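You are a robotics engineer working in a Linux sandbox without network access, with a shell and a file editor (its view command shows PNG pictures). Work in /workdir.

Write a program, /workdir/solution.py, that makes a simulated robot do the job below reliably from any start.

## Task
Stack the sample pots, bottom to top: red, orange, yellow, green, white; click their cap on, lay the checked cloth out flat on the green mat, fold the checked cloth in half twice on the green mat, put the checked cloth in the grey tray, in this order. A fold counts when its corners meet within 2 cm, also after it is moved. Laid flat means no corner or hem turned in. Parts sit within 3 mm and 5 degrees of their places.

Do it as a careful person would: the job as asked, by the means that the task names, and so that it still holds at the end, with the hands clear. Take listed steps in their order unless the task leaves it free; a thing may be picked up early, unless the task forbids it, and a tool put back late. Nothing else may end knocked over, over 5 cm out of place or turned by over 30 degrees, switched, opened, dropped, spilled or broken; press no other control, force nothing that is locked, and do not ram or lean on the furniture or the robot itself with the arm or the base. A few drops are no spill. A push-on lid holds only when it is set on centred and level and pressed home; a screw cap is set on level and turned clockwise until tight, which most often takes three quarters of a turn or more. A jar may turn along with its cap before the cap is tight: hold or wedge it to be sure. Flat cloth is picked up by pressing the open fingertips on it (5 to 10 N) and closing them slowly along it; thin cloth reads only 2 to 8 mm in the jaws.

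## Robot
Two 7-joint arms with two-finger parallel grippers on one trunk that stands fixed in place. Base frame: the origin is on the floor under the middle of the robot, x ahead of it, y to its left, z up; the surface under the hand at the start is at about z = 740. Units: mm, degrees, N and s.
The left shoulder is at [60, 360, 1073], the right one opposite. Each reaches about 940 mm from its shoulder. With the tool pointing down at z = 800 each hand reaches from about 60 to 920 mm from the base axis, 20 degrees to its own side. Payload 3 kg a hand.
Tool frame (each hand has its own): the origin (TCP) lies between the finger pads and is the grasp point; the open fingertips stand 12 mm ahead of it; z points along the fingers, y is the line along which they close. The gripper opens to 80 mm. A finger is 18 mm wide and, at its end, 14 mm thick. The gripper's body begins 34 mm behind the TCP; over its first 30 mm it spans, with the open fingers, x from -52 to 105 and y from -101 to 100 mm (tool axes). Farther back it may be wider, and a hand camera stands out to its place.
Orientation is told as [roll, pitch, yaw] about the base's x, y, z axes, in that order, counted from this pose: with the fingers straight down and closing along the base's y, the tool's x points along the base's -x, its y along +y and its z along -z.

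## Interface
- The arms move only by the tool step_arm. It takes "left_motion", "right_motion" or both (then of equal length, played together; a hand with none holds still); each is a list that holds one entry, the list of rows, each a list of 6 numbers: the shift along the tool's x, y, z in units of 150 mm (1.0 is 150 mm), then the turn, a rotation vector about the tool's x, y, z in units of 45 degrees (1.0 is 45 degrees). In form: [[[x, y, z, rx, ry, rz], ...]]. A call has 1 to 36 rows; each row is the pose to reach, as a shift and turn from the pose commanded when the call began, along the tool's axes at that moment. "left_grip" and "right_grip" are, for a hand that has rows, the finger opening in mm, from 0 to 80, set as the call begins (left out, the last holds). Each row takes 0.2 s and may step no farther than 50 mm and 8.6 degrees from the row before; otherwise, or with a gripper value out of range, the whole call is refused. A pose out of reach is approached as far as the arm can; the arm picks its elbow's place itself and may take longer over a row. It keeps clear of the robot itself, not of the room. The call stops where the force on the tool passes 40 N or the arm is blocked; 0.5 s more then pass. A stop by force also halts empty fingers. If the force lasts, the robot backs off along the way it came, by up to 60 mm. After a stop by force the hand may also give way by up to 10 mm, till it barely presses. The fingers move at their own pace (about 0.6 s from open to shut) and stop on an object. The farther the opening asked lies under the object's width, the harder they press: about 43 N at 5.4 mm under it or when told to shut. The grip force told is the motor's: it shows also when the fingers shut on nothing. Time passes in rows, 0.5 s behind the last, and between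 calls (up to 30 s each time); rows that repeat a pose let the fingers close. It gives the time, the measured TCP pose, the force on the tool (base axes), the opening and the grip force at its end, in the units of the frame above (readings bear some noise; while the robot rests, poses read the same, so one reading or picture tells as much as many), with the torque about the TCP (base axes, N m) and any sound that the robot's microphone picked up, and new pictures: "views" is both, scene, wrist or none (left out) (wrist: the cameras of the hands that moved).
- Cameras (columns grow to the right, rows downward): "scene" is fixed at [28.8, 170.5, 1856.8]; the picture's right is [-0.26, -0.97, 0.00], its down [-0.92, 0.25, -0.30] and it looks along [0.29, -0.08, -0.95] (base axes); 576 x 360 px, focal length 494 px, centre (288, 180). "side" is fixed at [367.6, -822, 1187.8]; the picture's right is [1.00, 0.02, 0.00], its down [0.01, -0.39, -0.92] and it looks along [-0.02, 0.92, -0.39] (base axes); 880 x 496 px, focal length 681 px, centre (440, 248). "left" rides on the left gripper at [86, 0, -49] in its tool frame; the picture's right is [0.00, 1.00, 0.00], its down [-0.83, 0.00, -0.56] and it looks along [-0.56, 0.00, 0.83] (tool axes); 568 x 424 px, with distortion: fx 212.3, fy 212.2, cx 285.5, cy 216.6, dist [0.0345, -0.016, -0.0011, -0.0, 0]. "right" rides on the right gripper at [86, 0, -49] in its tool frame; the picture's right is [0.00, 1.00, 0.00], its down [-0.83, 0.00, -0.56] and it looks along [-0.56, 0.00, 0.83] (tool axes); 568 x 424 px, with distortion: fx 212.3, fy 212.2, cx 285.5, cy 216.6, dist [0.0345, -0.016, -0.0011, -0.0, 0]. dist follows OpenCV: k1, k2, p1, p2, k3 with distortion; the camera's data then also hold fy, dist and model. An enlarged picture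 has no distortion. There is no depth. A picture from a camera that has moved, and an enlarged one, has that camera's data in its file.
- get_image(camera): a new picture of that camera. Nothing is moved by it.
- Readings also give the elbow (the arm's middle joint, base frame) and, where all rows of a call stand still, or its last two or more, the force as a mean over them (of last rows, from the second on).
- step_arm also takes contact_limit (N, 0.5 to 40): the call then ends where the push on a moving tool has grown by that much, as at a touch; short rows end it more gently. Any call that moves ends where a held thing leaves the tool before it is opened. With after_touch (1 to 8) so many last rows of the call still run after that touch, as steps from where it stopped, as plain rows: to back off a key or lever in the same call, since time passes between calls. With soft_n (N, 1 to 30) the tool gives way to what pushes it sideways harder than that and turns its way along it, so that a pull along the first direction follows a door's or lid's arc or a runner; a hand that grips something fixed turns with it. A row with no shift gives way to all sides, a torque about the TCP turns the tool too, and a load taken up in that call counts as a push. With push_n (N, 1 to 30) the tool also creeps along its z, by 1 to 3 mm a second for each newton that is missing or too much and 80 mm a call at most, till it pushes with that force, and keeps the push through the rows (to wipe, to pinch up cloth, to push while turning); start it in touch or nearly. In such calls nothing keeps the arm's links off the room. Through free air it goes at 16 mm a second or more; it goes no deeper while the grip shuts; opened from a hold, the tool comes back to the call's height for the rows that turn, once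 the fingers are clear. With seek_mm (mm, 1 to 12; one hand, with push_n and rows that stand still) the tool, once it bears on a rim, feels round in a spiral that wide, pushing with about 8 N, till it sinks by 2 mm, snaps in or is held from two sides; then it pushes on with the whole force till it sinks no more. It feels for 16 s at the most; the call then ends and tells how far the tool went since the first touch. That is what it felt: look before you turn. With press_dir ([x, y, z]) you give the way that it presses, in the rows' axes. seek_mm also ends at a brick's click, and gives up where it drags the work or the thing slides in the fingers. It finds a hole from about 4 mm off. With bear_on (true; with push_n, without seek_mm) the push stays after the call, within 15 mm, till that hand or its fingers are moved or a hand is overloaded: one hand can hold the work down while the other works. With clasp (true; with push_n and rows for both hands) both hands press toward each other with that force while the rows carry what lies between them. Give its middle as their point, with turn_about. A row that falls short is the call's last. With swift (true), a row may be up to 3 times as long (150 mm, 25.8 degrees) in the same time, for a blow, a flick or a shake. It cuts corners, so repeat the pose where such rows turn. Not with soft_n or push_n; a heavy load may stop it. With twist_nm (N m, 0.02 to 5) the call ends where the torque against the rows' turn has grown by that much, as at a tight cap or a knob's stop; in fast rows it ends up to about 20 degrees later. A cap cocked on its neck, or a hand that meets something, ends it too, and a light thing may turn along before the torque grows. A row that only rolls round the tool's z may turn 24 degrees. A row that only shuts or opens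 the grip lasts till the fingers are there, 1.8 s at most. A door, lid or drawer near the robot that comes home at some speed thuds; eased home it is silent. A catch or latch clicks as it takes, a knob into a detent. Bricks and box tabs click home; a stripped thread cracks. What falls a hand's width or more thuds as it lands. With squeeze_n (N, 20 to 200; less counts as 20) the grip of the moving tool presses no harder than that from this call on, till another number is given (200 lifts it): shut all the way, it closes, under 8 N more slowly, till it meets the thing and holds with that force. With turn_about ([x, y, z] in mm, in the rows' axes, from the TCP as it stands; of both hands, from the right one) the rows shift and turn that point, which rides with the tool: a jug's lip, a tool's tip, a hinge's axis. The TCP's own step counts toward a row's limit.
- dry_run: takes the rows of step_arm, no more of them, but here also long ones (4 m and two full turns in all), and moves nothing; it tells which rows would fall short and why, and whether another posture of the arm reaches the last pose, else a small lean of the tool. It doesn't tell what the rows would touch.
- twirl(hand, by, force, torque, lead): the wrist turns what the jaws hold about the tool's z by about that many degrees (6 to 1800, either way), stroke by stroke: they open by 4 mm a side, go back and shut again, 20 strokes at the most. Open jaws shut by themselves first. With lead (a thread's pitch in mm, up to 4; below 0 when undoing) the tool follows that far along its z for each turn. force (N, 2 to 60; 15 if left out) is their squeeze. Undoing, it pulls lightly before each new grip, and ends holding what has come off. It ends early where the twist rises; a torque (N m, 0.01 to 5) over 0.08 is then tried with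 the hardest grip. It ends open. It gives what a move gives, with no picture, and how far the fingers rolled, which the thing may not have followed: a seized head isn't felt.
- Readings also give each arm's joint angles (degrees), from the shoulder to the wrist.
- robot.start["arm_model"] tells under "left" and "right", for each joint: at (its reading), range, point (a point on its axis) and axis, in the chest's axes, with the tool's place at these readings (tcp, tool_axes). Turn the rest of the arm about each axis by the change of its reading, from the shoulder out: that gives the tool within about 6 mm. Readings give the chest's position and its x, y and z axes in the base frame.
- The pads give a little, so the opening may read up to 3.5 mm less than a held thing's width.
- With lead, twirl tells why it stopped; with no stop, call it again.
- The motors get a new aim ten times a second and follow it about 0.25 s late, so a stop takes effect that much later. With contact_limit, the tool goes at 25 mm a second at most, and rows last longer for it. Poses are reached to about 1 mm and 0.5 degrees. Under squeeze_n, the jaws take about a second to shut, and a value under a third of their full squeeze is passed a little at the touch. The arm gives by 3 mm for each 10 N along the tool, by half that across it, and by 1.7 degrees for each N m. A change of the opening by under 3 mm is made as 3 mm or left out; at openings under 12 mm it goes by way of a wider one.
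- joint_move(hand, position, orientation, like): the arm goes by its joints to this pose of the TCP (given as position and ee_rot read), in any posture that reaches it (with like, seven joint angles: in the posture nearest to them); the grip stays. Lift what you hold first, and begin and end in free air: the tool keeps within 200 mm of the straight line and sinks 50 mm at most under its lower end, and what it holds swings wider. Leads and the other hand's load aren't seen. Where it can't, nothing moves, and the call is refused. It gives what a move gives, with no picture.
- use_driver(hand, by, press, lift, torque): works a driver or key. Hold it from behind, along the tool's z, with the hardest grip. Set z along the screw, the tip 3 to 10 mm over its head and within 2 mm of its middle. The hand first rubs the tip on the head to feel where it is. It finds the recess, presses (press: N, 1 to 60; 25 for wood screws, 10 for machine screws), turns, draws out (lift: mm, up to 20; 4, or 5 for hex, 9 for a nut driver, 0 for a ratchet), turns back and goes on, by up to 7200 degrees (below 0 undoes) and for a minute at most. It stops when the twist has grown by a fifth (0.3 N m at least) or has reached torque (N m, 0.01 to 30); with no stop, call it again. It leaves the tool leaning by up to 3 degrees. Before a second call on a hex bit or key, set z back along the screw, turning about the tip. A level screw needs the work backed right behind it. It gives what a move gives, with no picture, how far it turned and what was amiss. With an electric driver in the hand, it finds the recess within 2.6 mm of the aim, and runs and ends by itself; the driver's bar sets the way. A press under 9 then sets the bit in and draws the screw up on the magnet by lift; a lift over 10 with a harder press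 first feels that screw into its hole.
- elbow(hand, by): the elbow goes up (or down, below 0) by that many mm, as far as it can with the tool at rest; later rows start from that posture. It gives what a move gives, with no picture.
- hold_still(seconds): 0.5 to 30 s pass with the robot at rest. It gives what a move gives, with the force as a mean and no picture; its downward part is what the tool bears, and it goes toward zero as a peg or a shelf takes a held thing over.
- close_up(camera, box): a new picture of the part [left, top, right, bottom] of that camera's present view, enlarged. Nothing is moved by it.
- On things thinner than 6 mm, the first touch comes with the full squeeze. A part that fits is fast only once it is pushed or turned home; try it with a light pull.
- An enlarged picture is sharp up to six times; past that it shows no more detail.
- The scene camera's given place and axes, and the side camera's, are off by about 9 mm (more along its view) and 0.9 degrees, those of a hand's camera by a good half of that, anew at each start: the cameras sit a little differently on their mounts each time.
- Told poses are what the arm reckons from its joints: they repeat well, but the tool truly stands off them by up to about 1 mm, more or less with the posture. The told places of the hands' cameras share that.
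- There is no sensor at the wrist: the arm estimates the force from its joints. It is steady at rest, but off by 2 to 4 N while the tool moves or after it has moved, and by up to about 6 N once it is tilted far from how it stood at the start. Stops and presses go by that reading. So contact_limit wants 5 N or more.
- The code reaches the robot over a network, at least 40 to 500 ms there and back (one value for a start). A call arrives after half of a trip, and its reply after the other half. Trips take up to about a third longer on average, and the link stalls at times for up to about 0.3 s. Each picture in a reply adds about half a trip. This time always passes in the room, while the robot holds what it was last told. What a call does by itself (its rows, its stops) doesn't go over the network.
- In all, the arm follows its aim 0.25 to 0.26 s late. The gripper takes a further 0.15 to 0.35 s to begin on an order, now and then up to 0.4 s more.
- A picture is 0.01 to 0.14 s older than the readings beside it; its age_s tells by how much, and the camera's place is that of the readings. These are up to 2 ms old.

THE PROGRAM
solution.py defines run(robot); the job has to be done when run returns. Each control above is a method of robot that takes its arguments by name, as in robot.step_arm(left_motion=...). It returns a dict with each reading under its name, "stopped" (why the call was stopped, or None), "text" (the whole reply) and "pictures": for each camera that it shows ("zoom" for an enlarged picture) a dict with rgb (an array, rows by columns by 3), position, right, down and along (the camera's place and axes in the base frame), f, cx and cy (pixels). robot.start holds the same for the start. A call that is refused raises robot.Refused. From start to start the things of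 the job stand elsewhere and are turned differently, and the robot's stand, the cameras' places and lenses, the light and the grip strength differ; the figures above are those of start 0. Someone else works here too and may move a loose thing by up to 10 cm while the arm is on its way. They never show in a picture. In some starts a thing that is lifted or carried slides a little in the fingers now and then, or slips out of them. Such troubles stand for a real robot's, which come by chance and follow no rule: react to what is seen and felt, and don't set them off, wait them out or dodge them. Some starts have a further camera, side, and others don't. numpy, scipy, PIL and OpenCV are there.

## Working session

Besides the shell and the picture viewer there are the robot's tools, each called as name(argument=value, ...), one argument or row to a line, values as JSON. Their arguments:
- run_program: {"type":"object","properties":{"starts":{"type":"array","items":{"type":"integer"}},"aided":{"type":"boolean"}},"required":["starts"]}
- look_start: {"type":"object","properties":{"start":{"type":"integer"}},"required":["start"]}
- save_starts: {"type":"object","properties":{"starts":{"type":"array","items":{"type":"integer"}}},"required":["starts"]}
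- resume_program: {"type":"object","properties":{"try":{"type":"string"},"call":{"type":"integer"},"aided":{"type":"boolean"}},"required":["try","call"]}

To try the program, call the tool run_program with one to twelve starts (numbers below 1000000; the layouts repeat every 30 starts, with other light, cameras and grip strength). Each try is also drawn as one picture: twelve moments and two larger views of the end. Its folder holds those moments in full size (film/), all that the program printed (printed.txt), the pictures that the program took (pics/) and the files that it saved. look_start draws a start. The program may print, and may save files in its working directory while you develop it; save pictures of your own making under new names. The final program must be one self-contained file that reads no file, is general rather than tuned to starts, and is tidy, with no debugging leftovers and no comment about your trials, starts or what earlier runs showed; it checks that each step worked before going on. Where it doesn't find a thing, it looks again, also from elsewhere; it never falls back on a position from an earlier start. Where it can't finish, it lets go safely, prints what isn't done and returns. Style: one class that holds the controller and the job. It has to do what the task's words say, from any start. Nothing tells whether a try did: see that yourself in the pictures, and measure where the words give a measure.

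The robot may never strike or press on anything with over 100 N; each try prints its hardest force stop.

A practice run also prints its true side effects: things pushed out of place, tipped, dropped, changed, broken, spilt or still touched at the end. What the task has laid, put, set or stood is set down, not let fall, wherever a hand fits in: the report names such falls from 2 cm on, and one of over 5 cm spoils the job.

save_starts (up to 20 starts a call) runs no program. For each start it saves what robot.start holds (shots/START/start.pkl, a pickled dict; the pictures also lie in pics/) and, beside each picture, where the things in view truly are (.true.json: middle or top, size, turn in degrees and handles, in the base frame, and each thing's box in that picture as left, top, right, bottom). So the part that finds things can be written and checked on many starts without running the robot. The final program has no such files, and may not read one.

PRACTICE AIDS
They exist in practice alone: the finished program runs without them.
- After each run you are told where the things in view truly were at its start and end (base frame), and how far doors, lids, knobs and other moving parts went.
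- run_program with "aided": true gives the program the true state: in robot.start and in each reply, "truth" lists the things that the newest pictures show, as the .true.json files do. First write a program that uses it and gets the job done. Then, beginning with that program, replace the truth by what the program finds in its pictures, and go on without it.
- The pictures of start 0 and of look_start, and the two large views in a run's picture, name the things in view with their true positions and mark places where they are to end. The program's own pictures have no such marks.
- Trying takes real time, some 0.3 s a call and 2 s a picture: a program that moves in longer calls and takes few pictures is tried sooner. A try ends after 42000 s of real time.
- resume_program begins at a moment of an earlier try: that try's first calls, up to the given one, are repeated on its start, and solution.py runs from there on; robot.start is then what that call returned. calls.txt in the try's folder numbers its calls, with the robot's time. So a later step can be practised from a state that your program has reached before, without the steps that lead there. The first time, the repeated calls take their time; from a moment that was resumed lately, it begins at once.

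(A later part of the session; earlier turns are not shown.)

```bash
cd /workdir; cat src/e_core.py src/g_spread.py
```

```text
class Job:
    """The controller of both arms and the job that it does."""

    def __init__(self, robot):
        self.robot = robot
        self.state = robot.start
        self.aim = {hand: self.pose(hand) for hand in HANDS}
        self.mount = {hand: np.zeros(6) for hand in HANDS}
        self.mat = self.tray = self.view = None
        self.heard = ""
        self.stack = []
        self.corners = []
        self.misses = []
        self.phases = {}
        self.flings = self.lays = self.smoothings = self.inspections = self.span = self.folds = 0

    # Moving

    def pose(self, hand):
        roll, pitch, yaw = self.state[hand + "_ee_rot"]
        return np.array(self.state[hand + "_position"], float), tool(yaw, pitch, roll)

    def place(self, hand):
        return self.pose(hand)[0]

    def opening(self, hand):
        return self.state[hand + "_opening"]

    def rows_through(self, ways, step):
        """Evenly spaced poses that take each hand through its waypoints, all hands in step."""
        rows = {hand: [self.aim[hand]] for hand in ways}
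        for goals in zip(*ways.values()):
            legs = {hand: (*rows[hand][-1], point - rows[hand][-1][0], turn_between(rows[hand][-1][1], axes))
                    for hand, (point, axes) in zip(ways, goals)}
            count = max(max(np.linalg.norm(shift) / step, np.linalg.norm(spin) / (24 if step == SWIFT else 8))
                        for _, _, shift, spin in legs.values())
            shares = np.linspace(0, 1, max(1, int(np.ceil(count))) + 1)[1:]
            for hand, (point, axes, shift, spin) in legs.items():
                rows[hand] += [(point + share * shift, axes @ turn(share * spin)) for share in shares]
        return {hand: poses[1:] for hand, poses in rows.items()}

    def move(self, ways, step=40.0, grip=None, rest=0, pressing=False, **options):
        """Takes hands to a (point, axes) pose or through a list of them; returns why it stopped early, or None."""
        ways = {hand: way if isinstance(way, list) else [way] for hand, way in ways.items()}
        rows = self.rows_through({hand: way + way[-1:] * rest for hand, way in ways.items()}, step)
        if grip is not None:
            options.update({hand + "_grip": float(grip) for hand in ways})
        for first in range(0, len(next(iter(rows.values()))), 36):
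            for hand in ways:
                origin, frame = self.aim[hand]
                part = rows[hand][first:first + 36]
                options[hand + "_motion"] = [[[*map(float, (point - origin) @ frame / 150),
                                               *map(float, turn_between(frame, axes) / 45)] for point, axes in part]]
                self.aim[hand] = part[-1]
            self.state = self.robot.step_arm(swift=step == SWIFT, **options)
            self.heard += self.state["text"].partition("heard")[2]
            for hand in ways:
                (point, axes), (aimed_point, aimed_axes) = self.pose(hand), self.aim[hand]
                astray = np.linalg.norm(point - aimed_point) > 2 or np.linalg.norm(turn_between(axes, aimed_axes)) > 1
                if self.state["stopped"] or (astray and not pressing):
                    self.aim[hand] = point, axes
            if self.state["stopped"] or "out of reach" in self.state["text"]:
                break
        return self.state["stopped"]

    def travel(self, ways, **options):
        """A move that nothing should stop."""
        stopped = self.move(ways, **options)
        if stopped:
            raise Setback(stopped)

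    def shifted(self, hand, shift):
        return self.aim[hand][0] + shift, self.aim[hand][1]

    def raised(self, hand, height):
        """The pose to which a hand rises; close to its shoulder it has to lean out to do so."""
        point, axes = self.shifted(hand, Z * max(0.0, height - self.aim[hand][0][2]))
        cramped = np.clip(325 - apart(point - WRIST * axes[:, 2], SHOULDER[hand]), 0, 80)
        return point, pointed(axes, unit(at(SHOULDER[hand] - point, 0)), np.degrees(cramped / WRIST))

    def set_grip(self, hands, opening, **options):
        return self.move({hand: self.aim[hand] for hand in hands}, grip=opening, **options)

    def take_posture(self, hand, like):
        """Brings the arm as near to these joint angles as it can be with the hand where it is."""
        with suppress(self.robot.Refused):
            self.state = self.robot.joint_move(hand=hand, position=self.state[hand + "_position"],
                                               orientation=self.state[hand + "_ee_rot"], like=[*map(float, like)])
            self.aim[hand] = self.pose(hand)

    def untwist(self, hand):
        """Brings the elbow back up if the arm has swung it aside to reach a place near its shoulder."""
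        if abs(self.state[hand + "_joint angles"][2]) > 45:
            self.take_posture(hand, (bearing(self.place(hand) - SHOULDER[hand]), 0, 0, 120, 0, 60, 0))

    # Looking

    def picture(self, hand, box=None):
        reply = self.robot.close_up(camera=hand, box=box) if box else self.robot.get_image(camera=hand)
        return remounted(next(iter(reply["pictures"].values())), self.mount[hand])

    def get_bearings(self):
        """Finds the mat and calibrates both hand cameras on its grid."""
        aside = at((500, -330), 1080), tool()
        for y in (300, 450, 150):
            self.travel({"left": (at((580, y), 1130), tool(0, 24)), "right": aside}, grip=80)
            overview = self.picture("left")
            self.mat = find_mat(overview)
            if self.mat is not None:
                break
        else:
            raise GiveUp("the green mat was not found")
        stations = {"left": [(120, 0, 260, tool(0, 30)), (80, 60, 160, tool(70)), (80, 0, 160, tool()),
                             (80, -30, 160, tool(-90))],
                    "right": [(-20, -220, 240, tool(40, 25)), (-50, -200, 160, tool(120)),
                              (-20, -200, 160, tool(-30))]}
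        for shift in (0 * X, 30 * X + 20 * Z):
            views = []
            for hand, poses in stations.items():
                for *offset, axes in poses:
                    self.travel({hand: (self.mat + offset + shift, axes)})
                    views.append((hand, self.picture(hand)))
                self.park(hand)
            mounts, misfit = fit_mounts(views, self.mat)
            if misfit < 0.8:
                self.mount = mounts
                refined = find_mat(remounted(overview, mounts["left"]))
                self.mat = self.mat if refined is None else refined
                return
        raise GiveUp("the hand cameras could not be calibrated")

    def berth(self, hand):
        return self.mat + ([0, 250, 310] if hand == "left" else [-20, -480, 310]), tool()

    def park(self, *hands):
        for hand in hands:
            self.travel({hand: [self.raised(hand, 880), self.berth(hand)]})
            self.untwist(hand)

    # Handling the cloth

    def see_cloth(self, hand, middle):
        """The cloth round this middle, or None; the close view that it is found in is kept."""
        self.view = self.picture(hand)
        cloth = find_cloth(self.view, middle)
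        if cloth is None:
            return None
        pixels = project(self.view, cloth[::20])[0]
        box = np.clip([pixels.min(0) - 12, pixels.max(0) + 12], 0, self.view["rgb"].shape[1::-1])
        self.view = self.picture(hand, [int(edge) for edge in box.ravel()])
        return find_cloth(self.view, middle)

    def overview(self):
        """The cloth on the mat, or None."""
        for station in ([62, 0, 390], [120, -150, 390]):
            self.travel({"left": [self.raised("left", 880), (self.mat + station, tool(0, 24))]})
            self.untwist("left")
            cloth = self.see_cloth("left", self.mat)
            if cloth is not None:
                self.corners = clean_corners(self.view, cloth)
                return cloth
        return None

    def edge_shift(self, hand, edge, inward):
        """The way from where the cloth's edge is expected to where it is seen, along the line that runs inward."""
        grid = at(edge, TABLE + 3) + level_grid(0 * Z, (70, 50)) @ turn(bearing(-inward) * Z).T
        bare = cloth_coloured(self.picture(hand), grid)[40:110, 44:57].mean(1) < 0.5
        if bare[0] or not bare.any():
            raise Setback("the cloth's edge is not where it was")
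        return (30.25 - bare.argmax()) * inward

    def holds_cloth(self, hand):
        return 0.6 < self.opening(hand) < 25 and self.state[hand + "_gripper_force"] > 2

    def grips_weakly(self, hand):
        return self.state[hand + "_gripper_force"] < 12

    def regrip(self, hand):
        self.set_grip([hand], self.opening(hand) + 4, squeeze_n=200, pressing=True)
        self.set_grip([hand], 0, rest=3, pressing=True)

    def hover(self, poses, **options):
        """Brings hands over these poses, clear of the cloth."""
        self.travel({hand: [self.raised(hand, 850), (at(point, 850), axes)] for hand, (point, axes) in poses.items()},
                    **options)
        for hand, (point, axes) in poses.items():
            if apart(self.place(hand), point) > 6 or np.linalg.norm(turn_between(self.pose(hand)[1], axes)) > 6:
                raise Setback(f"the {hand} hand does not reach the cloth")

    def press(self, poses, depth):
        """Lowers the fingertips on to what lies under these poses, and then that much deeper."""
        self.travel({hand: (point + 14 * Z, axes) for hand, (point, axes) in poses.items()}, step=25)
        pressed = {}
        for hand, (point, axes) in poses.items():
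            self.move({hand: (point - 7 * Z, axes)}, step=1.5, contact_limit=5, pressing=True)
            softness = np.interp(apart(point, SHOULDER[hand]), [300, 420, 570, 800], [0.6, 1, 1, 1.4])
            pressed[hand] = at(point, self.place(hand)[2] - depth * softness), axes
        self.move(pressed, step=1.5, pressing=True)
        return pressed

    def gather(self, poses, width, creep=0.0):
        """Presses the open fingertips on the cloth and closes them slowly, easing off if they catch on the mat.

        The poses are (point, axes, inward); for each mm that the jaws close, the hands creep that far inward.
        """
        pressed, relief = self.press({hand: pose[:2] for hand, pose in poses.items()}, 3), 0
        for opening in [*np.linspace(width, 13, int(width / 5) - 1)[1:], 0]:
            ways = {hand: (point + (width - max(opening, 6)) * creep * poses[hand][2] + relief * Z, axes)
                    for hand, (point, axes) in pressed.items()}
            if "limit" in (self.move(ways, grip=opening, pressing=True) or ""):
                relief += 3

    def straddle(self, edges, hold, bite, roll):
        """Hovers over (point, inward) edges; returns the poses with one finger on the mat and one a bite inside."""
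        poses = {}
        for hand, (edge, inward) in edges.items():
            axes, skew = jaws_along(hand, edge, inward, hold)
            across = turn(skew * Z) @ inward
            axes = pointed(axes, across, roll)
            inner = at(edge, TABLE) + bite * unit(inward + across)
            if outside(inner - across * (bite + GAP + 14), *self.tray) < 10:
                raise Setback("there is no room for a finger beside the tray")
            poses[hand] = tcp_over(inner - across * (bite + GAP) / 2, axes), axes, across
        self.hover({hand: pose[:2] for hand, pose in poses.items()}, grip=bite + GAP, squeeze_n=200)
        return {hand: (point + self.edge_shift(hand, *edges[hand]), *rest) for hand, (point, *rest) in poses.items()}

    def pinch(self, edges, hold, bite=BITE, roll=1.5, creep=0.5):
        """Pinches up the cloth at (point, inward) edges."""
        for bite in bite + np.array([0, 4, 8]):
            self.gather(self.straddle(edges, hold, bite, roll), bite + GAP, creep)
            self.set_grip(edges, 0, squeeze_n=20, pressing=True)
            for hand in filter(self.grips_weakly, edges):
                self.regrip(hand)
            edges = {hand: edge for hand, edge in edges.items() if not self.holds_cloth(hand)}
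            if not edges:
                return
        raise Setback("the cloth could not be pinched up")

    def carry(self, ways, **options):
        """A move of hands that hold the cloth."""
        self.travel(ways, grip=0, **options)
        if not all(self.holds_cloth(hand) for hand in ways):
            raise Setback("the cloth slipped out of a hand")

    def let_go(self, *hands):
        self.set_grip(hands, 40)
        self.move({hand: self.raised(hand, 880) for hand in hands}, grip=40)

    def unroll(self, goals, flap):
        """Sets the held flaps of this length down and strokes them out to their (point, outward) goals."""
        axes = {hand: jaws_along(hand, *goal, LAYING)[0] for hand, goal in goals.items()}

        def through(*stations):
            return {hand: [(tcp_over(point + (along - flap) * outward + height * Z, axes[hand]), axes[hand])
                           for along, height in stations] for hand, (point, outward) in goals.items()}

        self.carry(through((0, 5)), step=12)
        self.set_grip(goals, 15)
        self.move(through((10, 5), (16, 9), (flap + 7, 9), (flap + 7, PAT)), step=5, grip=15, rest=2)
        self.move(through((flap + 7, 17)))
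        self.let_go(*goals)

    def put_down(self):
        """Trails whatever a hand still holds down on to the mat, and lets go."""
        holding = [hand for hand in HANDS if self.holds_cloth(hand) and self.place(hand)[2] > TABLE + 25]
        if holding:
            for hand in HANDS:
                if hand not in holding:
                    self.let_go(hand)
                    self.move({hand: self.berth(hand)})
            axes = {hand: tool() for hand in HANDS}
            ways = self.abreast(260 if len(holding) > 1 else 180, axes, [(390, 300, 0), (560, 45, 0)])
            for _ in range(3):
                if not self.move({hand: [self.raised(hand, 950), *ways[hand]] for hand in holding}, step=30):
                    break
            self.misses += map(self.place, holding)
        self.let_go(*HANDS)

    def smooth(self, point, outward, height):
        """Strokes a corner or hem outward with the shut fingertips, and pats down the crease that a pinch has left."""
        out = point - SHOULDER["left"]
        axes = tool(nearest_turn(bearing(outward), bearing(out), 90), np.interp(apart(out, 0 * X), [320, 420], [20, 0]))
        start, end = (tcp_over(point - reach * outward, axes) for reach in (60, 16))
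        self.hover({"left": (start, axes)}, grip=0)
        self.travel({"left": (start + 20 * Z, axes)}, step=25)
        self.travel({"left": [(spot, axes) for spot in (start + height * Z, end + height * Z, end + PAT * Z)]},
                    step=6, rest=2)
        self.travel({"left": self.raised("left", 850)})

    def uncurl(self, tip, outward):
        """Bends back a corner that curls up from a pinch, by gathering it into a low ridge and spreading that again."""
        axes = jaws_along("left", tip, outward, {"left": (0, 0)})[0]

        def pose(inset, height):
            return tcp_over(tip - inset * outward + height * Z, axes), axes

        self.hover({"left": pose(100, 0)}, grip=32, squeeze_n=200)
        self.travel({"left": pose(100, 16)}, step=25)
        self.travel({"left": [pose(95, 6), pose(24, 6), pose(24, PAT)]}, step=7)
        self.move({"left": pose(24, -5)}, step=0.7, contact_limit=5, pressing=True)
        height = self.place("left")[2] - pose(24, 0)[0][2] - np.interp(apart(tip, SHOULDER["left"]), [270, 400], [1, 1.5])
        for opening in (26, 20, 13, 32):
            self.move({"left": pose(40 - opening / 2, height)}, grip=opening, pressing=True)
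        self.travel({"left": self.raised("left", 850)})

    def slide(self, start, axes, end, end_axes):
        """Bears lightly on the cloth with the left hand's fingertips, and takes it along over the mat."""
        poses = {"left": (tcp_over(start, axes), axes)}
        self.hover(poses, grip=76)
        height = self.press(poses, 0.7)["left"][0][2]
        self.travel({"left": (at(tcp_over(end, end_axes), height), end_axes)}, step=10, pressing=True)

    def drag(self, cloth, goal):
        """Slides the cloth until it lies square, with its middle at the goal."""
        middle, angle = lie_of(cloth)
        spin, ahead = turn(-angle * Z), 0.2 * sides_of(cloth).min() * unit(goal - middle)
        self.slide(middle + ahead, spin.T @ tool(0, 8), goal + spin @ ahead, tool(0, 8))

    # Spreading the cloth

    @property
    def lane(self):
        """The y of the line along the mat that suits the reach of both arms and leaves room beside the tray."""
        return np.clip(270, max(self.mat[1] - 62, self.tray[0][1] + TRAY[1] / 2 + LONG / 2 + 52), self.mat[1] + 50)

    def best_corner(self, hand, holder=None):
        """The best of the corners last seen, if possible the one at a long hem's length from the hand that holds on."""
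        def rated(corner):
            point, inward, score = corner
            axes, skew = jaws_along(hand, point, inward, CASTING)
            wrist, reach = point - WRIST * axes[:, 2], apart(point, SHOULDER[hand])
            excesses = [0, 310 - reach, (420 - reach) / 7, apart(wrist, SHOULDER[hand]) - 770, abs(skew) / 3,
                        outside(point, self.mat + 30 * X, 0, MAT + [100, -20])]
            if holder:
                excesses.append(240 - apart(point, self.place(holder)))
            if holder == "left":
                arm = self.place("left") - SHOULDER["left"]
                excesses.append(170 + (wrist - SHOULDER["left"]) @ unit(np.cross(Z, arm)))
            return point, inward, score - max(excesses) / 60 - 0.3 * sum(apart(point, miss) < 40 for miss in self.misses)

        def worth(corner):
            point, inward, score = corner
            if not holder:
                return score + point @ heading(110) / 1000
            off_hem = abs(nearest_turn(bearing(self.place(holder) - point) - bearing(inward), 0, 360)) - 45
            return min(score, 0.55 + score / 10) - abs(apart(point, self.place(holder)) - LONG + 30) / 800 - abs(off_hem) / 150

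        return max(map(rated, self.corners), key=worth)

    def pinch_corner(self, hand, corner):
        self.misses.append(corner[0])
        self.pinch({hand: corner[:2]}, CASTING, creep=0)
        self.misses = []

    def cast(self, yaw, length):
        """Lifts the cloth, which hangs down this far from the left hand, and casts it out over the mat."""
        tip, way = self.mat + [-105, -235, 0], heading(53)
        start, *swing = [(tip + length * (along * way + height * Z) + 50 * Z, tool(yaw)) for along, height in CAST]
        self.park("right")
        self.carry({"left": [self.raised("left", 900), (at(start[0], 1295), start[1]), start]}, rest=4)
        self.carry({"left": swing}, step=SWIFT, rest=1)

    def take_second_corner(self):
        """Casts the cloth from the corner in the left hand until another lies open for the right hand."""
        length = np.hypot(LONG, SHORT)
        for yaw, enough in ((20, 0.62), (80, 0.55), (-30, 0.45), (50, 0.0)):
            self.cast(yaw, length)
            self.travel({"right": (self.mat + [20, -230, 290], tool(0, 15))})
            cloth = self.see_cloth("right", self.mat)
            if cloth is None:
                length = SHORT
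                continue
            self.corners = clean_corners(self.view, cloth)
            corner = self.best_corner("right", "left")
            if corner[2] > enough:
                return self.pinch_corner("right", corner)
            if length < SHORT - 20:
                break
            length = np.clip(apart(cloth, self.place("left")).max() + 40, SHORT - 50, np.hypot(LONG, SHORT))
        self.misses = [self.place("left")]
        self.let_go("left")
        raise Setback("no second corner came to lie open")

    def abreast(self, span, axes, stations):
        """Ways for both hands, this far apart across the mat, through (x, height, lean of the fingers) stations.

        An arm is slow when it is stretched out, so the right hand leans over where the lane is far to the left.
        """
        axes = {**axes, "right": pointed(axes["right"], Y, np.degrees(max(0, self.lane - 275) / WRIST))}
        return {hand: [(np.array([x, self.lane + SIDE[hand] * span / 2, TABLE + height]), pointed(axes[hand], X, lean))
                       for x, height, lean in stations] for hand in HANDS}

    def stretch(self, widest, axes):
        """Lifts the cloth that both hands hold and draws it taut; returns how far apart they then are."""
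        span = np.clip(apart(*map(self.place, HANDS)), 290, min(widest, 460)) - 20
        self.carry(self.abreast(span, axes, [(540, 210, 0), (420, 440, 0)]), step=35)
        self.move(self.abreast(widest, axes, [(420, 440, 0)]), step=3, contact_limit=6)
        return apart(*map(self.place, HANDS))

    def fling(self, span, axes, hang, hem):
        """Flings the cloth away from the robot, and draws it back over the mat to near the x of the hem."""
        top = hang + 45
        start, *swing, end = [(hem + along, height, lean) for along, height, lean in (
            (100, top, 0), (190, top, 7), (280, top, 14), (370, top, 20), (280, top - 50, 15), (120, 50, 0), (45, 32, 0))]
        self.carry(self.abreast(span, axes, [start]), rest=3)
        self.carry(self.abreast(span, axes, swing), step=SWIFT, rest=1)
        self.carry(self.abreast(span, axes, [end]), step=20)

    def change_corners(self):
        """Gives the free left hand a corner, so that if possible a long hem is between the hands."""
        corner = self.best_corner("left", "right")
        if self.span > WIDEST - 10 and apart(corner[0], self.place("right")) < SHORT - 15:
            dropped = min(self.corners, key=lambda other: apart(other[0], self.misses[0]))
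            self.let_go("right")
            self.pinch({"left": dropped[:2], "right": corner[:2]}, CASTING, creep=0)
        else:
            self.pinch_corner("left", corner)

    def fling_by_corners(self):
        """Flings the cloth open from two corners; the right hand keeps its hold."""
        if self.holds_cloth("right") and self.flings < 4:
            self.change_corners()
        else:
            self.let_go("right")
            self.park("right")
            self.pinch_corner("left", self.best_corner("left"))
            self.take_second_corner()
            self.flings = 0
        axes = {"left": tool(90, 15), "right": pointed(tool(), Y, 15)}
        self.span = self.stretch(WIDEST, axes)
        hang = np.interp(self.span, [SHORT - 10, SHORT + 10, LONG + 10, LONG + 50], [LONG, SHORT, SHORT, 290])
        self.fling(self.span - 25, axes, hang, 290)
        self.misses = [self.place("left")]
        self.let_go("left")
        self.flings += 2 if LONG - 8 < self.span < WIDEST - 3 else 1

    def lay_by_hem(self, corners, hem=305):
        """Takes the far corners, flings the cloth out so that it turns over, and lays them down on the near side."""
        self.pinch(corners, LAYING)
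        axes = {"left": tool(48, 15), "right": tool(130)}
        span = self.stretch(LONG - 2 ** 0.5 * BITE, axes)
        self.fling(span - 8, axes, SHORT, hem)
        reach = span / 2 + (BITE - 3) / 2 ** 0.5
        self.unroll({hand: (at((hem, self.lane + side * reach), TABLE), unit(side * Y - X)) for hand, side in SIDE.items()},
                    BITE - 3)
        self.park("right")
        self.smoothings, self.inspections, cloth = 0, 2, self.overview()
        if cloth is not None and lies_across(cloth):
            for side in (1, -1):
                self.uncurl(*near_tip(cloth, side))

    def spread(self, cloth):
        """Does the next thing that this cloth needs to come to lie flat."""
        corners, share = far_long_hem(self.corners), len(cloth) / (LONG * SHORT)
        if measures(cloth, *SPREAD) and not self.holds_cloth("right"):
            dents = [dent for dent in dents_of(cloth)[:4] if dent[0] >= 7.5]
            if self.smoothings < 2 and dents and dents[0][0] < 30:
                self.smoothings += 1
                for _, point, outward in dents:
                    self.smooth(point, outward, 9 - 2 * self.smoothings)
                return
            corners, self.lays = far_tips(cloth), 0
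        elif corners is None and share > 0.72 and lies_across(cloth):
            corners = far_tips(cloth)
        if corners is None or share < 0.6 or self.lays == 4:
            self.lays = 0
            return self.fling_by_corners()
        self.lays += 1
        self.let_go("right")
        tip = corners["right"][0]
        if outside(tip, *self.tray) < 36 or apart(tip, SHOULDER["right"]) > 795:
            self.park("right")
            self.drag(cloth, lie_of(cloth)[0] + at((635, self.lane - LONG / 2 + 10), tip[2]) - tip)
        else:
            self.lay_by_hem(corners)

    def flatten_corners(self, cloth):
        """Uncurls the corners that stand up, which seem to reach out farther when seen from the other side."""
        middle, angle = lie_of(cloth)
        self.travel({hand: (middle + [45, 215 * side, 325], pointed(tool(0, 15), -side * Y, 15))
                     for hand, side in SIDE.items()})
        seen = {side: self.see_cloth(hand, self.mat) for hand, side in SIDE.items()}
        self.park("right")
        if any(view is None for view in seen.values()):
            raise Setback("the cloth is not where it was")
        ways = [(turn(angle * Z) @ unit(x * X + y * Y), y) for x, y in corners_of(cloth)]
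        curled = [(tip_of(seen[y], way)[0], way) for way, y in ways if (seen[-y] @ way).max() - (seen[y] @ way).max() > 5.5]
        self.inspections = self.inspections - 1 if curled else 0
        for tip, outward in curled:
            self.uncurl(at(tip, TABLE) + 3 * outward, outward)

    def shake_out(self, cloth):
        """Lifts badly folded cloth by its top layer alone, near a free corner, so that it falls open."""
        corner, sides = corner_frame(cloth, 1 if self.folds == 1 else -1, 1)
        self.folds = 0
        self.take_crease({"left": (tcp_over(corner + 70 * sides.sum(0), tool()), tool())}, 50)
        self.cast(20, LONG)
        self.let_go("left")
```

```bash
cd /workdir; ls dev; cat dev/v.sh dev/c.sh dev/mk.sh; cat dev/r_var.py; cat dev/lab_0.py dev/lab_u.py dev/lab_c.py; cat dev/sub.py; ls runs | tail -30
```

```text
L
ap.py
base0.py
bc.py
big.py
c.sh
cc.py
cl0.py
cr.py
cs.py
cu.py
cz.py
dbg.py
dd.py
dn.py
es.py
ev.py
ev.sh
f1.py
f2.py
f3.py
f4.py
f5.py
fd.py
fg.py
fl.py
flow.py
g2.py
gg.py
h0.txt
h61.txt
h62.txt
h77.txt
h8.txt
hd.sh
ik.py
j2.py
jw.py
l.sh
lab_0.py
lab_c.py
lab_e.py
lab_f.py
lab_g.py
lab_h.py
lab_i.py
lab_j.py
lab_k.py
lab_n.py
lab_p.py
lab_t.py
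lab_u.py
last.sh
ld.py
lg.sh
mk.sh
mont.py
o2.py
o3.py
op.py
ov.py
p1.py
ph.py
pin.py
pt.py
put.py
pv.py
r_all.py
r_cloth.py
r_h.py
r_p.py
r_pots.py
r_q.py
r_spread.py
r_t.py
r_two.py
r_var.py
rc.py
res.py
rows.py
sh.py
sp.py
sub.py
sv.py
t1.py
t2.py
t3.py
t4.py
t5.py
t6.py
t7.py
t8.py
t9.py
tn.py
tops.py
tr.py
trial.py
tv.py
v.sh
v0.py
w.sh
which.py
x.sh
z.py
# usage: v.sh labfile statedir 'python line'
cd /workdir; (cat dev/$1.py; sh dev/hd.sh runs/$2; echo "    $3") | sh dev/mk.sh
cd /workdir; date; d=$(ls -d runs/* | tail -1); grep -E "peek|SETB" $d/log.txt | cut -c6-100; python3 dev/flow.py ${1:-180} $d/0*.png
# usage: sh dev/mk.sh <<EOF  (run function on stdin)
cd /workdir; cat src/[a-y]_*.py dev/dbg.py - > solution.py; python3 -m py_compile solution.py && rm -rf __pycache__
spy_on('cloth_in_tray',after=second_view)
def run(robot):
    global LIMIT; LIMIT=1300
    Job(Spy(robot)).run()

peek=lambda *a:0
def corners(j): return np.array(j.robot.truth['checked cloth']['own_corners'],float)
def look(j,name,pic=False):
    if pic: shot(j,name,np.array(j.robot.truth['checked cloth']['middle'],float),170,'scene')
    else: j.robot.get_image(camera='scene')
    q=corners(j)[j.o]; log('peek',name,(q[1:]-q[0]).T.round().astype(int).tolist(),'m',int(apart(q[:,None],q).max()),int(np.linalg.norm(q[:,None]-q,axis=-1).max()),(q.mean(0)-j.tray[0]).round()[:2],j.opening('right'))
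def order(j):
    c=corners(j); top=int(c[:,2].argmax()); j.o=[top^1,top^2,top^3,top] if not j.flip else [top^3,top^2,top^1,top]
def see(j,name):
    c=Job.cloth_in_tray0(j); cv2.imwrite(f'{j.robot.n:03d}_{name}.png',j.view['rgb'][...,::-1]); look(j,name); return c
def put(j,bite=60,creep=.6,roll=2.5,path=((220,72),(160,72),(130,72),(100,72),(70,62),(45,50),(0,0)),way=129,deep=88,step=8,flip=False):
    j.flip=flip; j.folds=2; cloth=j.overview(); order(j); look(j,'before'); j.park('left')
    cs=corners_of(cloth); inward=unit(cs[-1,1]-cs[1,-1])
    j.pinch({"right":(cs[1,-1],inward)},LAYING,bite,roll=roll,creep=creep); jaws(j,'pinch','right',(165,200,405,380)); look(j,'pinch')
    middle,angle,_=j.tray
    end=at(middle-deep*heading(angle+134),TABLE+TRAY_FLOOR+20)
    over=lambda *st:[(end+b*heading(angle+way)+h*Z,tool(angle+way-91)) for b,h in st]
    j.carry({"right":[j.shifted("right",15*inward+50*Z),j.shifted("right",80*Z)]},step=15); look(j,'lift')
    for st in path: j.carry({"right":over(st)},step=step); look(j,f'at{st[0]}')
    j.set_grip(["right"],34); j.move({"right":over((0,24),(-20,28),(-20,120))},step=10,grip=34)
    return see(j,'end')
def nudge(j,extra=0,dx=14):
    A=tool(0); q=corners(j)[j.o]; y=q[2,1]+14-extra; x=q[0,0]+dx; T=lambda y,h:(tcp_over(np.array([x,y,744+h]),A),A)
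    y0=min(q[0,1]+19,j.tray[0][1]+116-14)
    j.move({'right':[T(y0,70),T(y0,25)]},grip=0); j.move({'right':[T(y0,1),T(y,1),T(y0,1),T(y0,30)]},step=5); see(j,f'nudge{extra}')
def square(j,w=40,by=14,dx=25,depth=.7):
    A=tool(0); q=corners(j)[j.o]; p=np.array([q[0,0]+dx,q[0,1]-5-w/2,744]); P=(tcp_over(p,A),A)
    j.hover({'right':P},grip=w); z=j.press({'right':P},depth)['right'][0]
    for k in (1,2,3): j.move({'right':(z+by*k/6*Y,A)},grip=w-by*k/3,pressing=True)
    jaws(j,'sq','right',(165,200,405,380)); look(j,'sq'); see(j,'squared')
def rub(j,h,dx=30):
    A=tool(0); q=corners(j)[j.o]; T=lambda y,h:(tcp_over(np.array([q[3,0]+dx,q[3,1]+y,744+h]),A),A)
    j.move({'right':[T(-150,70),T(-150,25)]},grip=0); j.move({'right':[T(-150,h),T(-25,h),T(-25,30)]},step=8); see(j,f'rub{h}')
peek=lambda *a:0
def corners(j): return np.array(j.robot.truth['checked cloth']['own_corners'],float)
def catch(j,steps,rise=lambda p:22+p/3,centre=False):
    """steps: (pull, opening, height)"""
    angle=j.state['right_ee_rot'][2]-90; across=heading(angle+90); along=np.cross(across,Z)
    spot=at(j.place('left'),TABLE)-61*across; A=tool(angle-90,-12)
    P={'left':(tcp_over(spot,A),A),'right':(j.place('right')-6*Z,j.pose('right')[1])}
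    S=lambda h,s:(P[h][0]+s,P[h][1])
    j.travel({'left':S('left',60*Z)},grip=steps[0][1],squeeze_n=200); pic=j.picture('left')
    snap=stripe_border(pic,spot+3*Z,along)-spot-3*Z; log('peek snap',snap@along); P['left']=S('left',snap)
    c=corners(j); side=np.sign((c-spot)@along); o=np.lexsort((c[:,2],side))
    def tell(n):
        jaws(j,n,'left',(205,240,365,375)); d=abs((corners(j)[o]-j.place('left'))@along); log('peek',n,d.round().astype(int),j.opening('left'),j.state['left_gripper_force'])
    j.travel({'left':S('left',steps[0][2]*Z)}); tell('start')
    for p,op,h in steps:
        sh=-p*across
        j.move({'left':S('left',sh+h*Z),'right':S('right',sh+rise(p)*Z)},step=6,left_grip=float(op),rest=3*(op==0)); tell(f'p{p}o{op}h{h}')
def onward(j):
    angle=j.state['right_ee_rot'][2]-90; across=heading(angle+90); along=np.cross(across,Z)
    spot=at(j.place('left'),TABLE)-61*across; A=tool(angle-90,-12)
    j.travel({'left':(tcp_over(spot,A)+70*Z,A)}); j.view=j.picture('left'); spot=stripe_border(j.view,spot,along)
    P={'left':(tcp_over(spot,A),A),'right':(j.place('right')-6*Z,j.pose('right')[1])}
    shift=j.catch_ridge(P,spot,across); j.folds=1
    j.hang_and_trail({h:(p+shift,a) for h,(p,a) in P.items()},SHORT/2-20,angle,at((490,max(j.by_tray[1],150)),TABLE))
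    j.corners_meet=lambda *a:True
    for _ in range(5):
        if j.tend_cloth() or not j.folds: break
    cv2.imwrite(f'{j.robot.n:03d}_end.png',j.view['rgb'][...,::-1])
def sub(f,a,b):
    f='/workdir/src/'+f.removesuffix('.py')+'.py'; s=open(f).read(); assert a in s,(f,a); open(f,'w').write(s.replace(a,b))
def between(f,a,b,new):
    f='/workdir/src/'+f.removesuffix('.py')+'.py'; s=open(f).read(); i=s.index(a); k=s.index(b,i) if b else len(s); open(f,'w').write(s[:i]+new+s[k:])
145_start226
145_start227
145_start228
145_start229
145_start240
145_start241
145_start242
145_start243
146_start223
147_start223
148_start243
149_start243
150_start243
151_start243
152_start128
153_start138
154_start138
155_start223
156_start244
156_start245
156_start246
156_start247
156_start248
156_start249
156_start250
156_start251
156_start252
156_start253
156_start254
156_start255
```

```bash
cd /workdir; cat dev/dbg.py; cat dev/hd.sh; cat dev/ev.py; cat dev/flow.py; python3 dev/ev.py runs/156_start24[4-9] | cut -c1-900
```

```text
# ---- development only
import builtins, pickle, time, re, traceback, sys
np.set_printoptions(precision=1,suppress=True,linewidth=200)
def log(*a):
    with open('log.txt','a') as f: builtins.print(*a,file=f)
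class Spy:
    def __init__(s,r):
        s.r=r; s.start=r.start; s.Refused=r.Refused; s.truth={}; s.n=0; s.t=0; s.note(r.start)
    def note(s,o):
        for t in o.get('truth') or []: s.truth[t['name']+('_top' if 'top' in t else '')]=t
    def cloth(s):
        t=s.truth.get('checked cloth')
        if not t: return ''
        c=np.array(t['own_corners']); d=sorted(int(np.linalg.norm(c[i]-c[k])) for i in range(4) for k in range(i))
        return f"{c.astype(int).tolist()} {t['lies_open']} top{t['top_z']:.0f} d{d}"
    def __getattr__(s,name):
        def f(**k):
            o=getattr(s.r,name)(**k); s.n+=1; s.note(o)
            fr=sys._getframe(1); names=[]
            while fr and len(names)<2:
                if fr.f_code.co_name not in('move','travel','set_grip','<dictcomp>','<listcomp>','w'): names.append(fr.f_code.co_name)
                fr=fr.f_back
            if 'left_position' in o and name!='dry_run':
                s.t=o['time_s']
                hs=[h for h in HANDS if h+'_motion' in k or k.get('hand')==h]
                ex=[l for l in o['text'].split('\n') if not l.startswith(('left_','right_','time_s','chest','left joints','right joints'))]
                ex=re.sub(r'the force on the tool changed by as much.*|; the commanded pose is now the measured one|\(the readings are from after the stop\)|approached as far as the arm can|stops so far[^N]*N','',' '.join(ex))
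                log(f"#{s.n} {o['time_s']} {'<'.join(names)}",*[f"{h[0]}{np.array(o[h+'_position'])} {np.array(o[h+'_ee_rot'])} F{o[h+'_force'][2]} o{o[h+"_opening"]} g{o[h+"_gripper_force"]:.0f} j3={o[h+'_joint angles'][2]:.0f}" for h in hs],ex)
            return o
        return f
def keep(job,name,obj):
    pickle.dump((obj,dict(job.robot.truth),job.mat,{h:job.pose(h) for h in HANDS}),open(f'{job.robot.n:03d}_{name}.pkl','wb'))
_picture=Job.picture
def picture(self,hand,box=None):
    p=_picture(self,hand,box); self.first=getattr(self,"first",None) or p; keep(self,sys._getframe(1).f_code.co_name,p); return p
Job.picture=picture
def shot(j,name,p,half,cam='side'):
    pic=j.robot.start['pictures'].get(cam) if 'pictures' in j.robot.start else None
    if pic is None:
        try: pic=list(j.robot.get_image(camera=cam)['pictures'].values())[0]; j.robot.start.setdefault('pictures',{})[cam]=pic
        except Exception: return
    (u,v),_=project(pic,p); r=half*pic['f']/((p-pic['position'])@np.array(pic['along'])); hh,ww=pic['rgb'].shape[:2]
    o=j.robot.close_up(camera=cam,box=[int(max(0,u-r)),int(max(0,v-r)),int(min(ww,u+r)),int(min(hh,v+r))])
    cv2.imwrite(f'{j.robot.n:03d}_{name}.png',list(o['pictures'].values())[0]['rgb'][...,::-1]); log('shot',name,j.robot.cloth())
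def jaws(j,name,h,box=(225,190,345,290)):
    o=j.robot.close_up(camera=h,box=list(box)); cv2.imwrite(f'{j.robot.n:03d}_{name}.png',o['pictures']['zoom']['rgb'][...,::-1])
def peek(j,name):
    if j.robot.truth:
        h=min(HANDS,key=lambda h:j.place(h)[2]); o=j.robot.get_image(camera=h); cv2.imwrite(f'{j.robot.n:03d}_{name}.png',o['pictures'][h]['rgb'][...,::-1]); log('peek',name,j.place(h).astype(int),j.robot.cloth())

def spy_on(name,before=None,after=None):
    f=getattr(Job,name)
    def w(self,*a,**k):
        if before: before(self,*a,**k)
        r=f(self,*a,**k)
        if after: after(self,r,*a,**k)
        return r
    setattr(Job,name,w)
def tell(j,cloth,tag='cloth'):
    if cloth is None: log(tag,0,'none',j.robot.cloth())
    else: log(tag, round(len(cloth)/LONG/SHORT,3), sides_of(cloth).T.ravel().astype(int), round(len(cloth)/sides_of(cloth).mean(0).prod(),3), [int(d[0]) for d in dents_of(cloth)[:3]], j.robot.cloth())
for n in 'take_second_corner shake_out fling_by_corners smooth drag fold_first fold_second put_in_tray take_from_tray fold_cloth'.split():
    spy_on(n,lambda j,*a,n=n,**k:log('DO',n))
spy_on('lay_by_hem',lambda j,hem:log('DO','lay' if far_long_hem(j.corners) else 'tips'))
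spy_on('see_cloth',after=lambda j,r,*a:tell(j,r))
spy_on('cloth_in_tray',after=lambda j,r:tell(j,r,'intray'))
spy_on('stretch',after=lambda j,r,*a:log('span',r))
spy_on('edge_shift',after=lambda j,r,h,e,i:log('edge',h,round(r@i,1)))
spy_on('lower_part',after=lambda j,r,*a:log('short',round(r,1)))
spy_on('sight',after=lambda j,r,n,top,a,**k:log('sight',n,r[0]-top,round(r[1],1)))
spy_on('click_cap',after=lambda j,r,*a:log('click',r))
spy_on('check_tray',after=lambda j,r:log('DONE' if r else 'REDO',j.robot.t))
spy_on('get_bearings',after=lambda j,r:log('STATE',f"j.mat=np.array({j.mat.round(2).tolist()}); j.mount={{h:np.array(v) for h,v in { {h:v.round(3).tolist() for h,v in j.mount.items()} }.items()}}"))
spy_on('locate_tray',after=lambda j,r:log('STATE',f"j.tray=(np.array({j.tray[0].round(1).tolist()}),{j.tray[1]},TRAY)"))
LIMIT=1e9
def overdue(j):
    if j.robot.t>LIMIT: raise GiveUp('practice time is over')
spy_on('tend_cloth',overdue)
Setback.__init__=lambda s,m:(log('SETBACK',m),Exception.__init__(s,m))[1]
GiveUp.__init__=lambda s,m:(log('GIVEUP',m),Exception.__init__(s,m))[1]
_cs=check_shift
def check_shift(p,r,about=0):
    o=_cs(p,r,about)
    if sys._getframe(1).f_code.co_name in ('catch_ridge','fold_first'): log('drawn',o)
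    return o
_sf=shortfall
def shortfall(*a):
    o=_sf(*a); log('shortfall',round(o,1)); return o
spy_on('pinch',lambda j,e,h,*a,**k:h is CASTING and len(e)==2 and log('DO','swap'))
spy_on('hang_and_trail',lambda j,*a:(log('jaws',j.opening('left'),j.opening('right')),peek(j,'pinched')))
spy_on('carry',after=lambda j,r,*a,**k:k.get('step')==25 and peek(j,'hang'))
def vary(**choices):
    def pick(j,*a):
        rng=np.random.default_rng(int(j.robot.t*10))
        for k,v in choices.items(): globals()[k]=v[rng.integers(len(v))]; log('jaws',k,globals()[k])
    return pick

spy_on('catch_ridge',lambda j,*a:jaws(j,'r','right',(165,200,405,380)),lambda j,*a:jaws(j,'l','left',(165,200,405,380)))
spy_on('uncurl',lambda j,t,o:log('DO','u',t))
Job.cloth_in_tray0=Job.cloth_in_tray
spy_on('flatten_corners',lambda j,*a:log('DO','insp'))
def second_view(j,r):
    if r is None or j.folds!=2: return
    c,s=corner_frame(r,-1,1); out=-unit(s.sum(0))
    j.move({'right':(c+30*out+95*Z,tool(bearing(-out),-8))}); keep(j,'second_view',_picture(j,'right',[205,140,365,290])); j.move({'right':j.raised('right',950)})
# usage: hd.sh run_dir : the first lines of run() for resuming it
echo 'def run(robot):'; echo '    j=Job(Spy(robot))'; grep STATE $1/log.txt | head -2 | sed 's/STATE/   /'
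import sys,re
short=dict(take_second_corner='cast',fling_by_corners='fl',smooth='s',drag='dr',fold_first='FOLD1',fold_second='FOLD2',put_in_tray='PUT',take_from_tray='FETCH',fold_cloth='|')
for d in sys.argv[1:]:
    out=[]; n=''; last=''
    for l in open(d+'/log.txt'):
        l=l.rstrip()
        if l.startswith('#'):
            n=l.split()[0]; f=l.split()[2].split('<')[0]
            for k,t in ((r'limit at (\d+)','F'),('left the tool','LEFT'),('blocked','BLK'),('meet','MEET'),('thud','THUD'),('out of reach','OOR')):
                m=re.search(k,l)
                if m and not(t=='LEFT' and f=='gather'): out.append(f'{n}{f}:{t}{m.group(1) if m.groups() else ""}')
        elif l.startswith('shortfall'): out.append('sf%d'%float(l.split()[1]))
        elif l.startswith('span'): out.append('sp%d'%float(l.split()[1]))
        elif l.startswith('DO '):
            k=l.split()[1]; out.append(short.get(k,k)+(n if k not in('u','smooth','drag','fling_by_corners') else ''))
        elif l.startswith('cloth'):
            m=re.search(r'\]\] ([\d.]+).* d(\[.*\])',l)
            if m:
                D=eval(m.group(2)); ex=f' m{D[5]}' if D[5]<70 else f' m{D[0]},{D[1]}' if D[1]<50 and D[2]>350 else ''
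                out.append(f'({int(100*float(m.group(1)))}{ex})')
            else: out.append(f'({int(100*float(l.split()[1]))})')
        elif re.match('SETBACK|DONE|REDO|GIVE',l): out.append(n+l[:50].replace('SETBACK','!'))
    print(d[5:],' '.join(out))
import sys,cv2,numpy as np
H,W=int(sys.argv[1]),1300; rows=[[]]
for f in sys.argv[2:]:
    im=cv2.imread(f); s=H/im.shape[0]; im=cv2.resize(im,(int(im.shape[1]*s),H),interpolation=cv2.INTER_AREA)
    im=(255*np.clip(im/np.percentile(im,99.5),0,1)**.6).astype(np.uint8); cv2.putText(im,f[5:8]+' '+f[14:-4],(2,12),0,.45,(0,255,255))
    if sum(i.shape[1] for i in rows[-1])+im.shape[1]>W: rows.append([])
    rows[-1].append(im)
rows=[np.hstack(r) for r in rows]; W=max(r.shape[1] for r in rows)
cv2.imwrite('/workdir/pics/m.png',np.vstack([np.pad(r,((0,0),(0,W-r.shape[1]),(0,0))) for r in rows]))
156_start244 |#142 (18) fl cast#162 (40) sp480 (38) fl sp380 (84) lay#218 sp369 (99) u u (99) s (99) insp#274 (99) (99) u (99) insp#292 (99) (99) u (100) s (100) FOLD1#317 (51) sf5 sf9 FOLD2#354 #401! the ridge did not reach the left hand (16 m67) shake_out#410 (24) fl cast#454 (45) sp480 (56) fl sp380 (86) lay#510 sp369 (98) u #549uncurl:F55 u (99) s s (99) s s (99) lay#589 sp369 (99) u u (99) s (100) s (100) insp#656 (100) (100) (100) FOLD1#665 (51) sf5 sf5 FOLD2#702 (26 m22) sf16 s (26 m22) sf16 dr #769GIVEUP practice time is over
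156_start245 #28take_part:LEFT #28! stopped in row 4 (right hand): the held th |#152 (18) fl cast#170 (35) (41) sp414 (34) fl sp467 (55) fl cast#241 (45) sp480 (39) fl swap#271 sp357 (82) fl sp316 (89) tips#319 sp314 (97) (97) fl cast#367 (39) sp482 (54) fl sp380 (96) lay#419 sp370 (99) u u (99) s s (99) s s (99) lay#494 sp369 (99) u u (99) s s (100) s s (100) lay#569 sp370 (99) u #605uncurl:F51 #606uncurl:F57 u (99) s s (100) s s (100) insp#641 (100) (100) (100) FOLD1#650 (51) sf8 sf5 FOLD2#687 (28 m56) shake_out#744 #768GIVEUP practice time is over
156_start246 |#142 (18) fl cast#160 (41) (56) (49) sp454 (66) fl sp451 (57) fl cast#237 (28) sp440 (64) fl sp436 (57) fl cast#303 (36) (36) sp423 (83) dr (94) lay#350 sp368 (98) u #401uncurl:F48 u (99) s (99) s (99) dr (98) insp#434 (98) (98) u (99) insp#452 (99) (99) u (99) FOLD1#470 (51) sf6 sf3 FOLD2#507 (26 m12) sf9 s (26 m9) sf9 dr (26 m10) sf9 PUT#571 (26 m9) sf6 #603DONE 1208.8
156_start247 |#128 (19) fl cast#146 (51) sp482 (42) fl sp385 (80) dr (81) dr (81) lay#220 sp368 (99) u #256uncurl:F49 u (99) s s s (99) s (99) insp#291 (99) (99) u u (100) insp#318 (100) (100) u (100) FOLD1#336 #363hang_and_trail:OOR (51) sf4 sf6 FOLD2#373 #420! the ridge did not reach the left hand (16) shake_out#429 (17) fl cast#471 (26) (28) sp357 (31) fl sp391 (57) lay#529 sp370 (98) u #565uncurl:F70 u (99) s s (99) s (99) insp#595 (99) (99) u u u #626uncurl:F64 #627uncurl:F57 #628uncurl:F56 (100) insp#631 (100) (100) u u (100) lay#662 sp370 (99) u u #710GIVEUP practice time is over
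156_start248 #76! the green part is not in the jaws |#137 (17) fl cast#155 (40) (63) sp480 (56) fl sp329 (93) fl sp378 (90) dr (99) s (99) dr (98) s (99) FOLD1#264 (50) sf7 sf5 FOLD2#302 (27 m17) sf14 s (27 m17) sf14 dr (26 m16) sf15 PUT#366 (26 m15) sf11 #398DONE 753.0
156_start249 |#128 (19) fl cast#146 (39) (57) sp482 (56) fl sp313 (90) fl sp379 (81) dr (85) lay#237 sp369 (99) u u (99) s (99) s (99) lay#304 sp369 (98) u u (98) s s s s (100) s s (100) insp#383 (100) (100) (100) FOLD1#392 (51) sf7 sf5 FOLD2#429 (27 m33) shake_out#480 (21) fl cast#522 (32) (32) sp480 (57) fl sp389 (85) lay#580 sp366 (97) u u (97) s s s s (98) s s s s (97) lay#671 sp368 (98) u u #717uncurl:F46 #719GIVEUP practice time is over
```

```bash
cd /workdir; python3 dev/flow.py 190 runs/156_*/*_r.png; for d in runs/156_*; do echo $d; grep -E "DO fold_second|drawn \[|ridge did|^jaws" $d/log.txt | tr '\n' ' ' | sed 's/drawn//g' | cut -c1-700; echo; done
```

```text
runs/156_start244
jaws 2.4 2.4 DO fold_second  [6.1 3. ]  [9.5 4.2]  [10.2  4. ]  [9.6 3. ]  [10.3  2.8]  [10.3  2.8]  [10.3  3. ]  [10.9  2.6]  [10.7  3.6]  [11.4  4.4]  [13.5  6.7]  [15.8 10.3] SETBACK the ridge did not reach the left hand jaws 2.4 2.4 DO fold_second  [-0.8  4.9]  [-0.1  6.7]  [ 3.1 10.4]  [ 6.6 14.3]  [12.  18.8]  [18.8 24.7]  [24.8 28.6]  [28.9 30.4]  [41.9 26.2] jaws 6.6 4.2 

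runs/156_start245
jaws 2.5 2.4 DO fold_second  [3. 6.]  [2.6 9.1]  [ 1.5 12.7]  [ 1.1 15.7]  [ 0.  17.9]  [ 1.  21.1]  [ 3.8 26.9]  [ 4.9 31.1]  [11.3 36.9]  [18.2 41.6]  [22.8 46.6] jaws 5.4 4.4 

runs/156_start246
jaws 2.4 2.4 DO fold_second  [5.1 5.5]  [10.3  9.7]  [16.3 14.9]  [21.6 20.3]  [25.8 24.4]  [28.3 29.5]  [31.8 33.4] jaws 5.1 3.9 

runs/156_start247
jaws 2.2 2.2 DO fold_second  [9.9 2.4]  [11.2  2.1]  [12.6  1.6]  [13.6  0. ]  [14.9 -0.7]  [16.2 -1.7]  [17.3 -3.4]  [18.3 -7.6]  [19.8 -9.3]  [ 21.9 -14.1]  [ 23.1 -19.9]  [ 24.8 -22.2] SETBACK the ridge did not reach the left hand 

runs/156_start248
jaws 2.3 2.3 DO fold_second  [7.1 6.6]  [11.4 10.6]  [17.4 17.1]  [23.3 22.7]  [28.4 28.1]  [32.3 31.7]  [34.  34.2] jaws 5.0 3.4 

runs/156_start249
jaws 2.3 2.3 DO fold_second  [3.2 6.1]  [5.9 9.5]  [ 8.4 13.6]  [11.8 17.9]  [18.2 22.9]  [23. 28.]  [27.1 31.8]  [43.4 35.9] jaws 5.5 2.0 

runs/156_start250
jaws 2.2 2.2 DO fold_second  [0.9 6.1]  [ 8.  10.3]  [13.  14.1]  [18.1 18.1]  [22.3 22.4]  [28.1 27.2]  [31.7 31.1]  [32.9 32. ] jaws 5.2 3.3 

runs/156_start251
jaws 2.4 2.4 DO fold_second  [1.9 3.5]  [2.8 3.8]  [3.3 3.8]  [2.9 3.5]  [3.4 3.9]  [3.6 4. ]  [4.1 4. ]  [3.8 4.4]  [-0.6  6. ]  [-1.7  9.9]  [-1.  16.2]  [-1.5 21.5] SETBACK the ridge did not reach the left hand 

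runs/156_start252
jaws 2.3 2.4 DO fold_second  [7.2 7.6]  [ 8.8 10.3]  [10.1 10.8]  [11.8 10.7]  [13.6 10.2]  [17.7 -2.6]  [20.6 -2.1]  [23.3  3. ] SETBACK the ridge did not reach the left hand 

runs/156_start253
jaws 2.5 2.5 DO fold_second  [7.2 9.3]  [12.2 13.2]  [18.5 18.8]  [23.7 23.4]  [28.  28.5]  [32.  31.7]  [33.8 34. ] jaws 5.0 4.0 

runs/156_start254
jaws 2.4 2.4 DO fold_second  [2.2 0.3]  [3.4 0.2]  [ 3.7 -0.2]  [4.7 0.8]  [5.3 9.9]  [ 6.4 12.9]  [ 7.6 16.1]  [10.2 17.2]  [12.3 16.3]  [15.2 16.5]  [17.9 15.9]  [20.1 16.6] SETBACK the ridge did not reach the left hand 

runs/156_start255
jaws 2.3 2.3 DO fold_second  [2.4 3.9]  [5.1 8.1]  [ 9.6 13.3]  [17.4 22.5]  [24.9 28.4]  [28.5 33.5]  [29.3 35.6]  [28.8 38.5] jaws 5.2 3.8 
```

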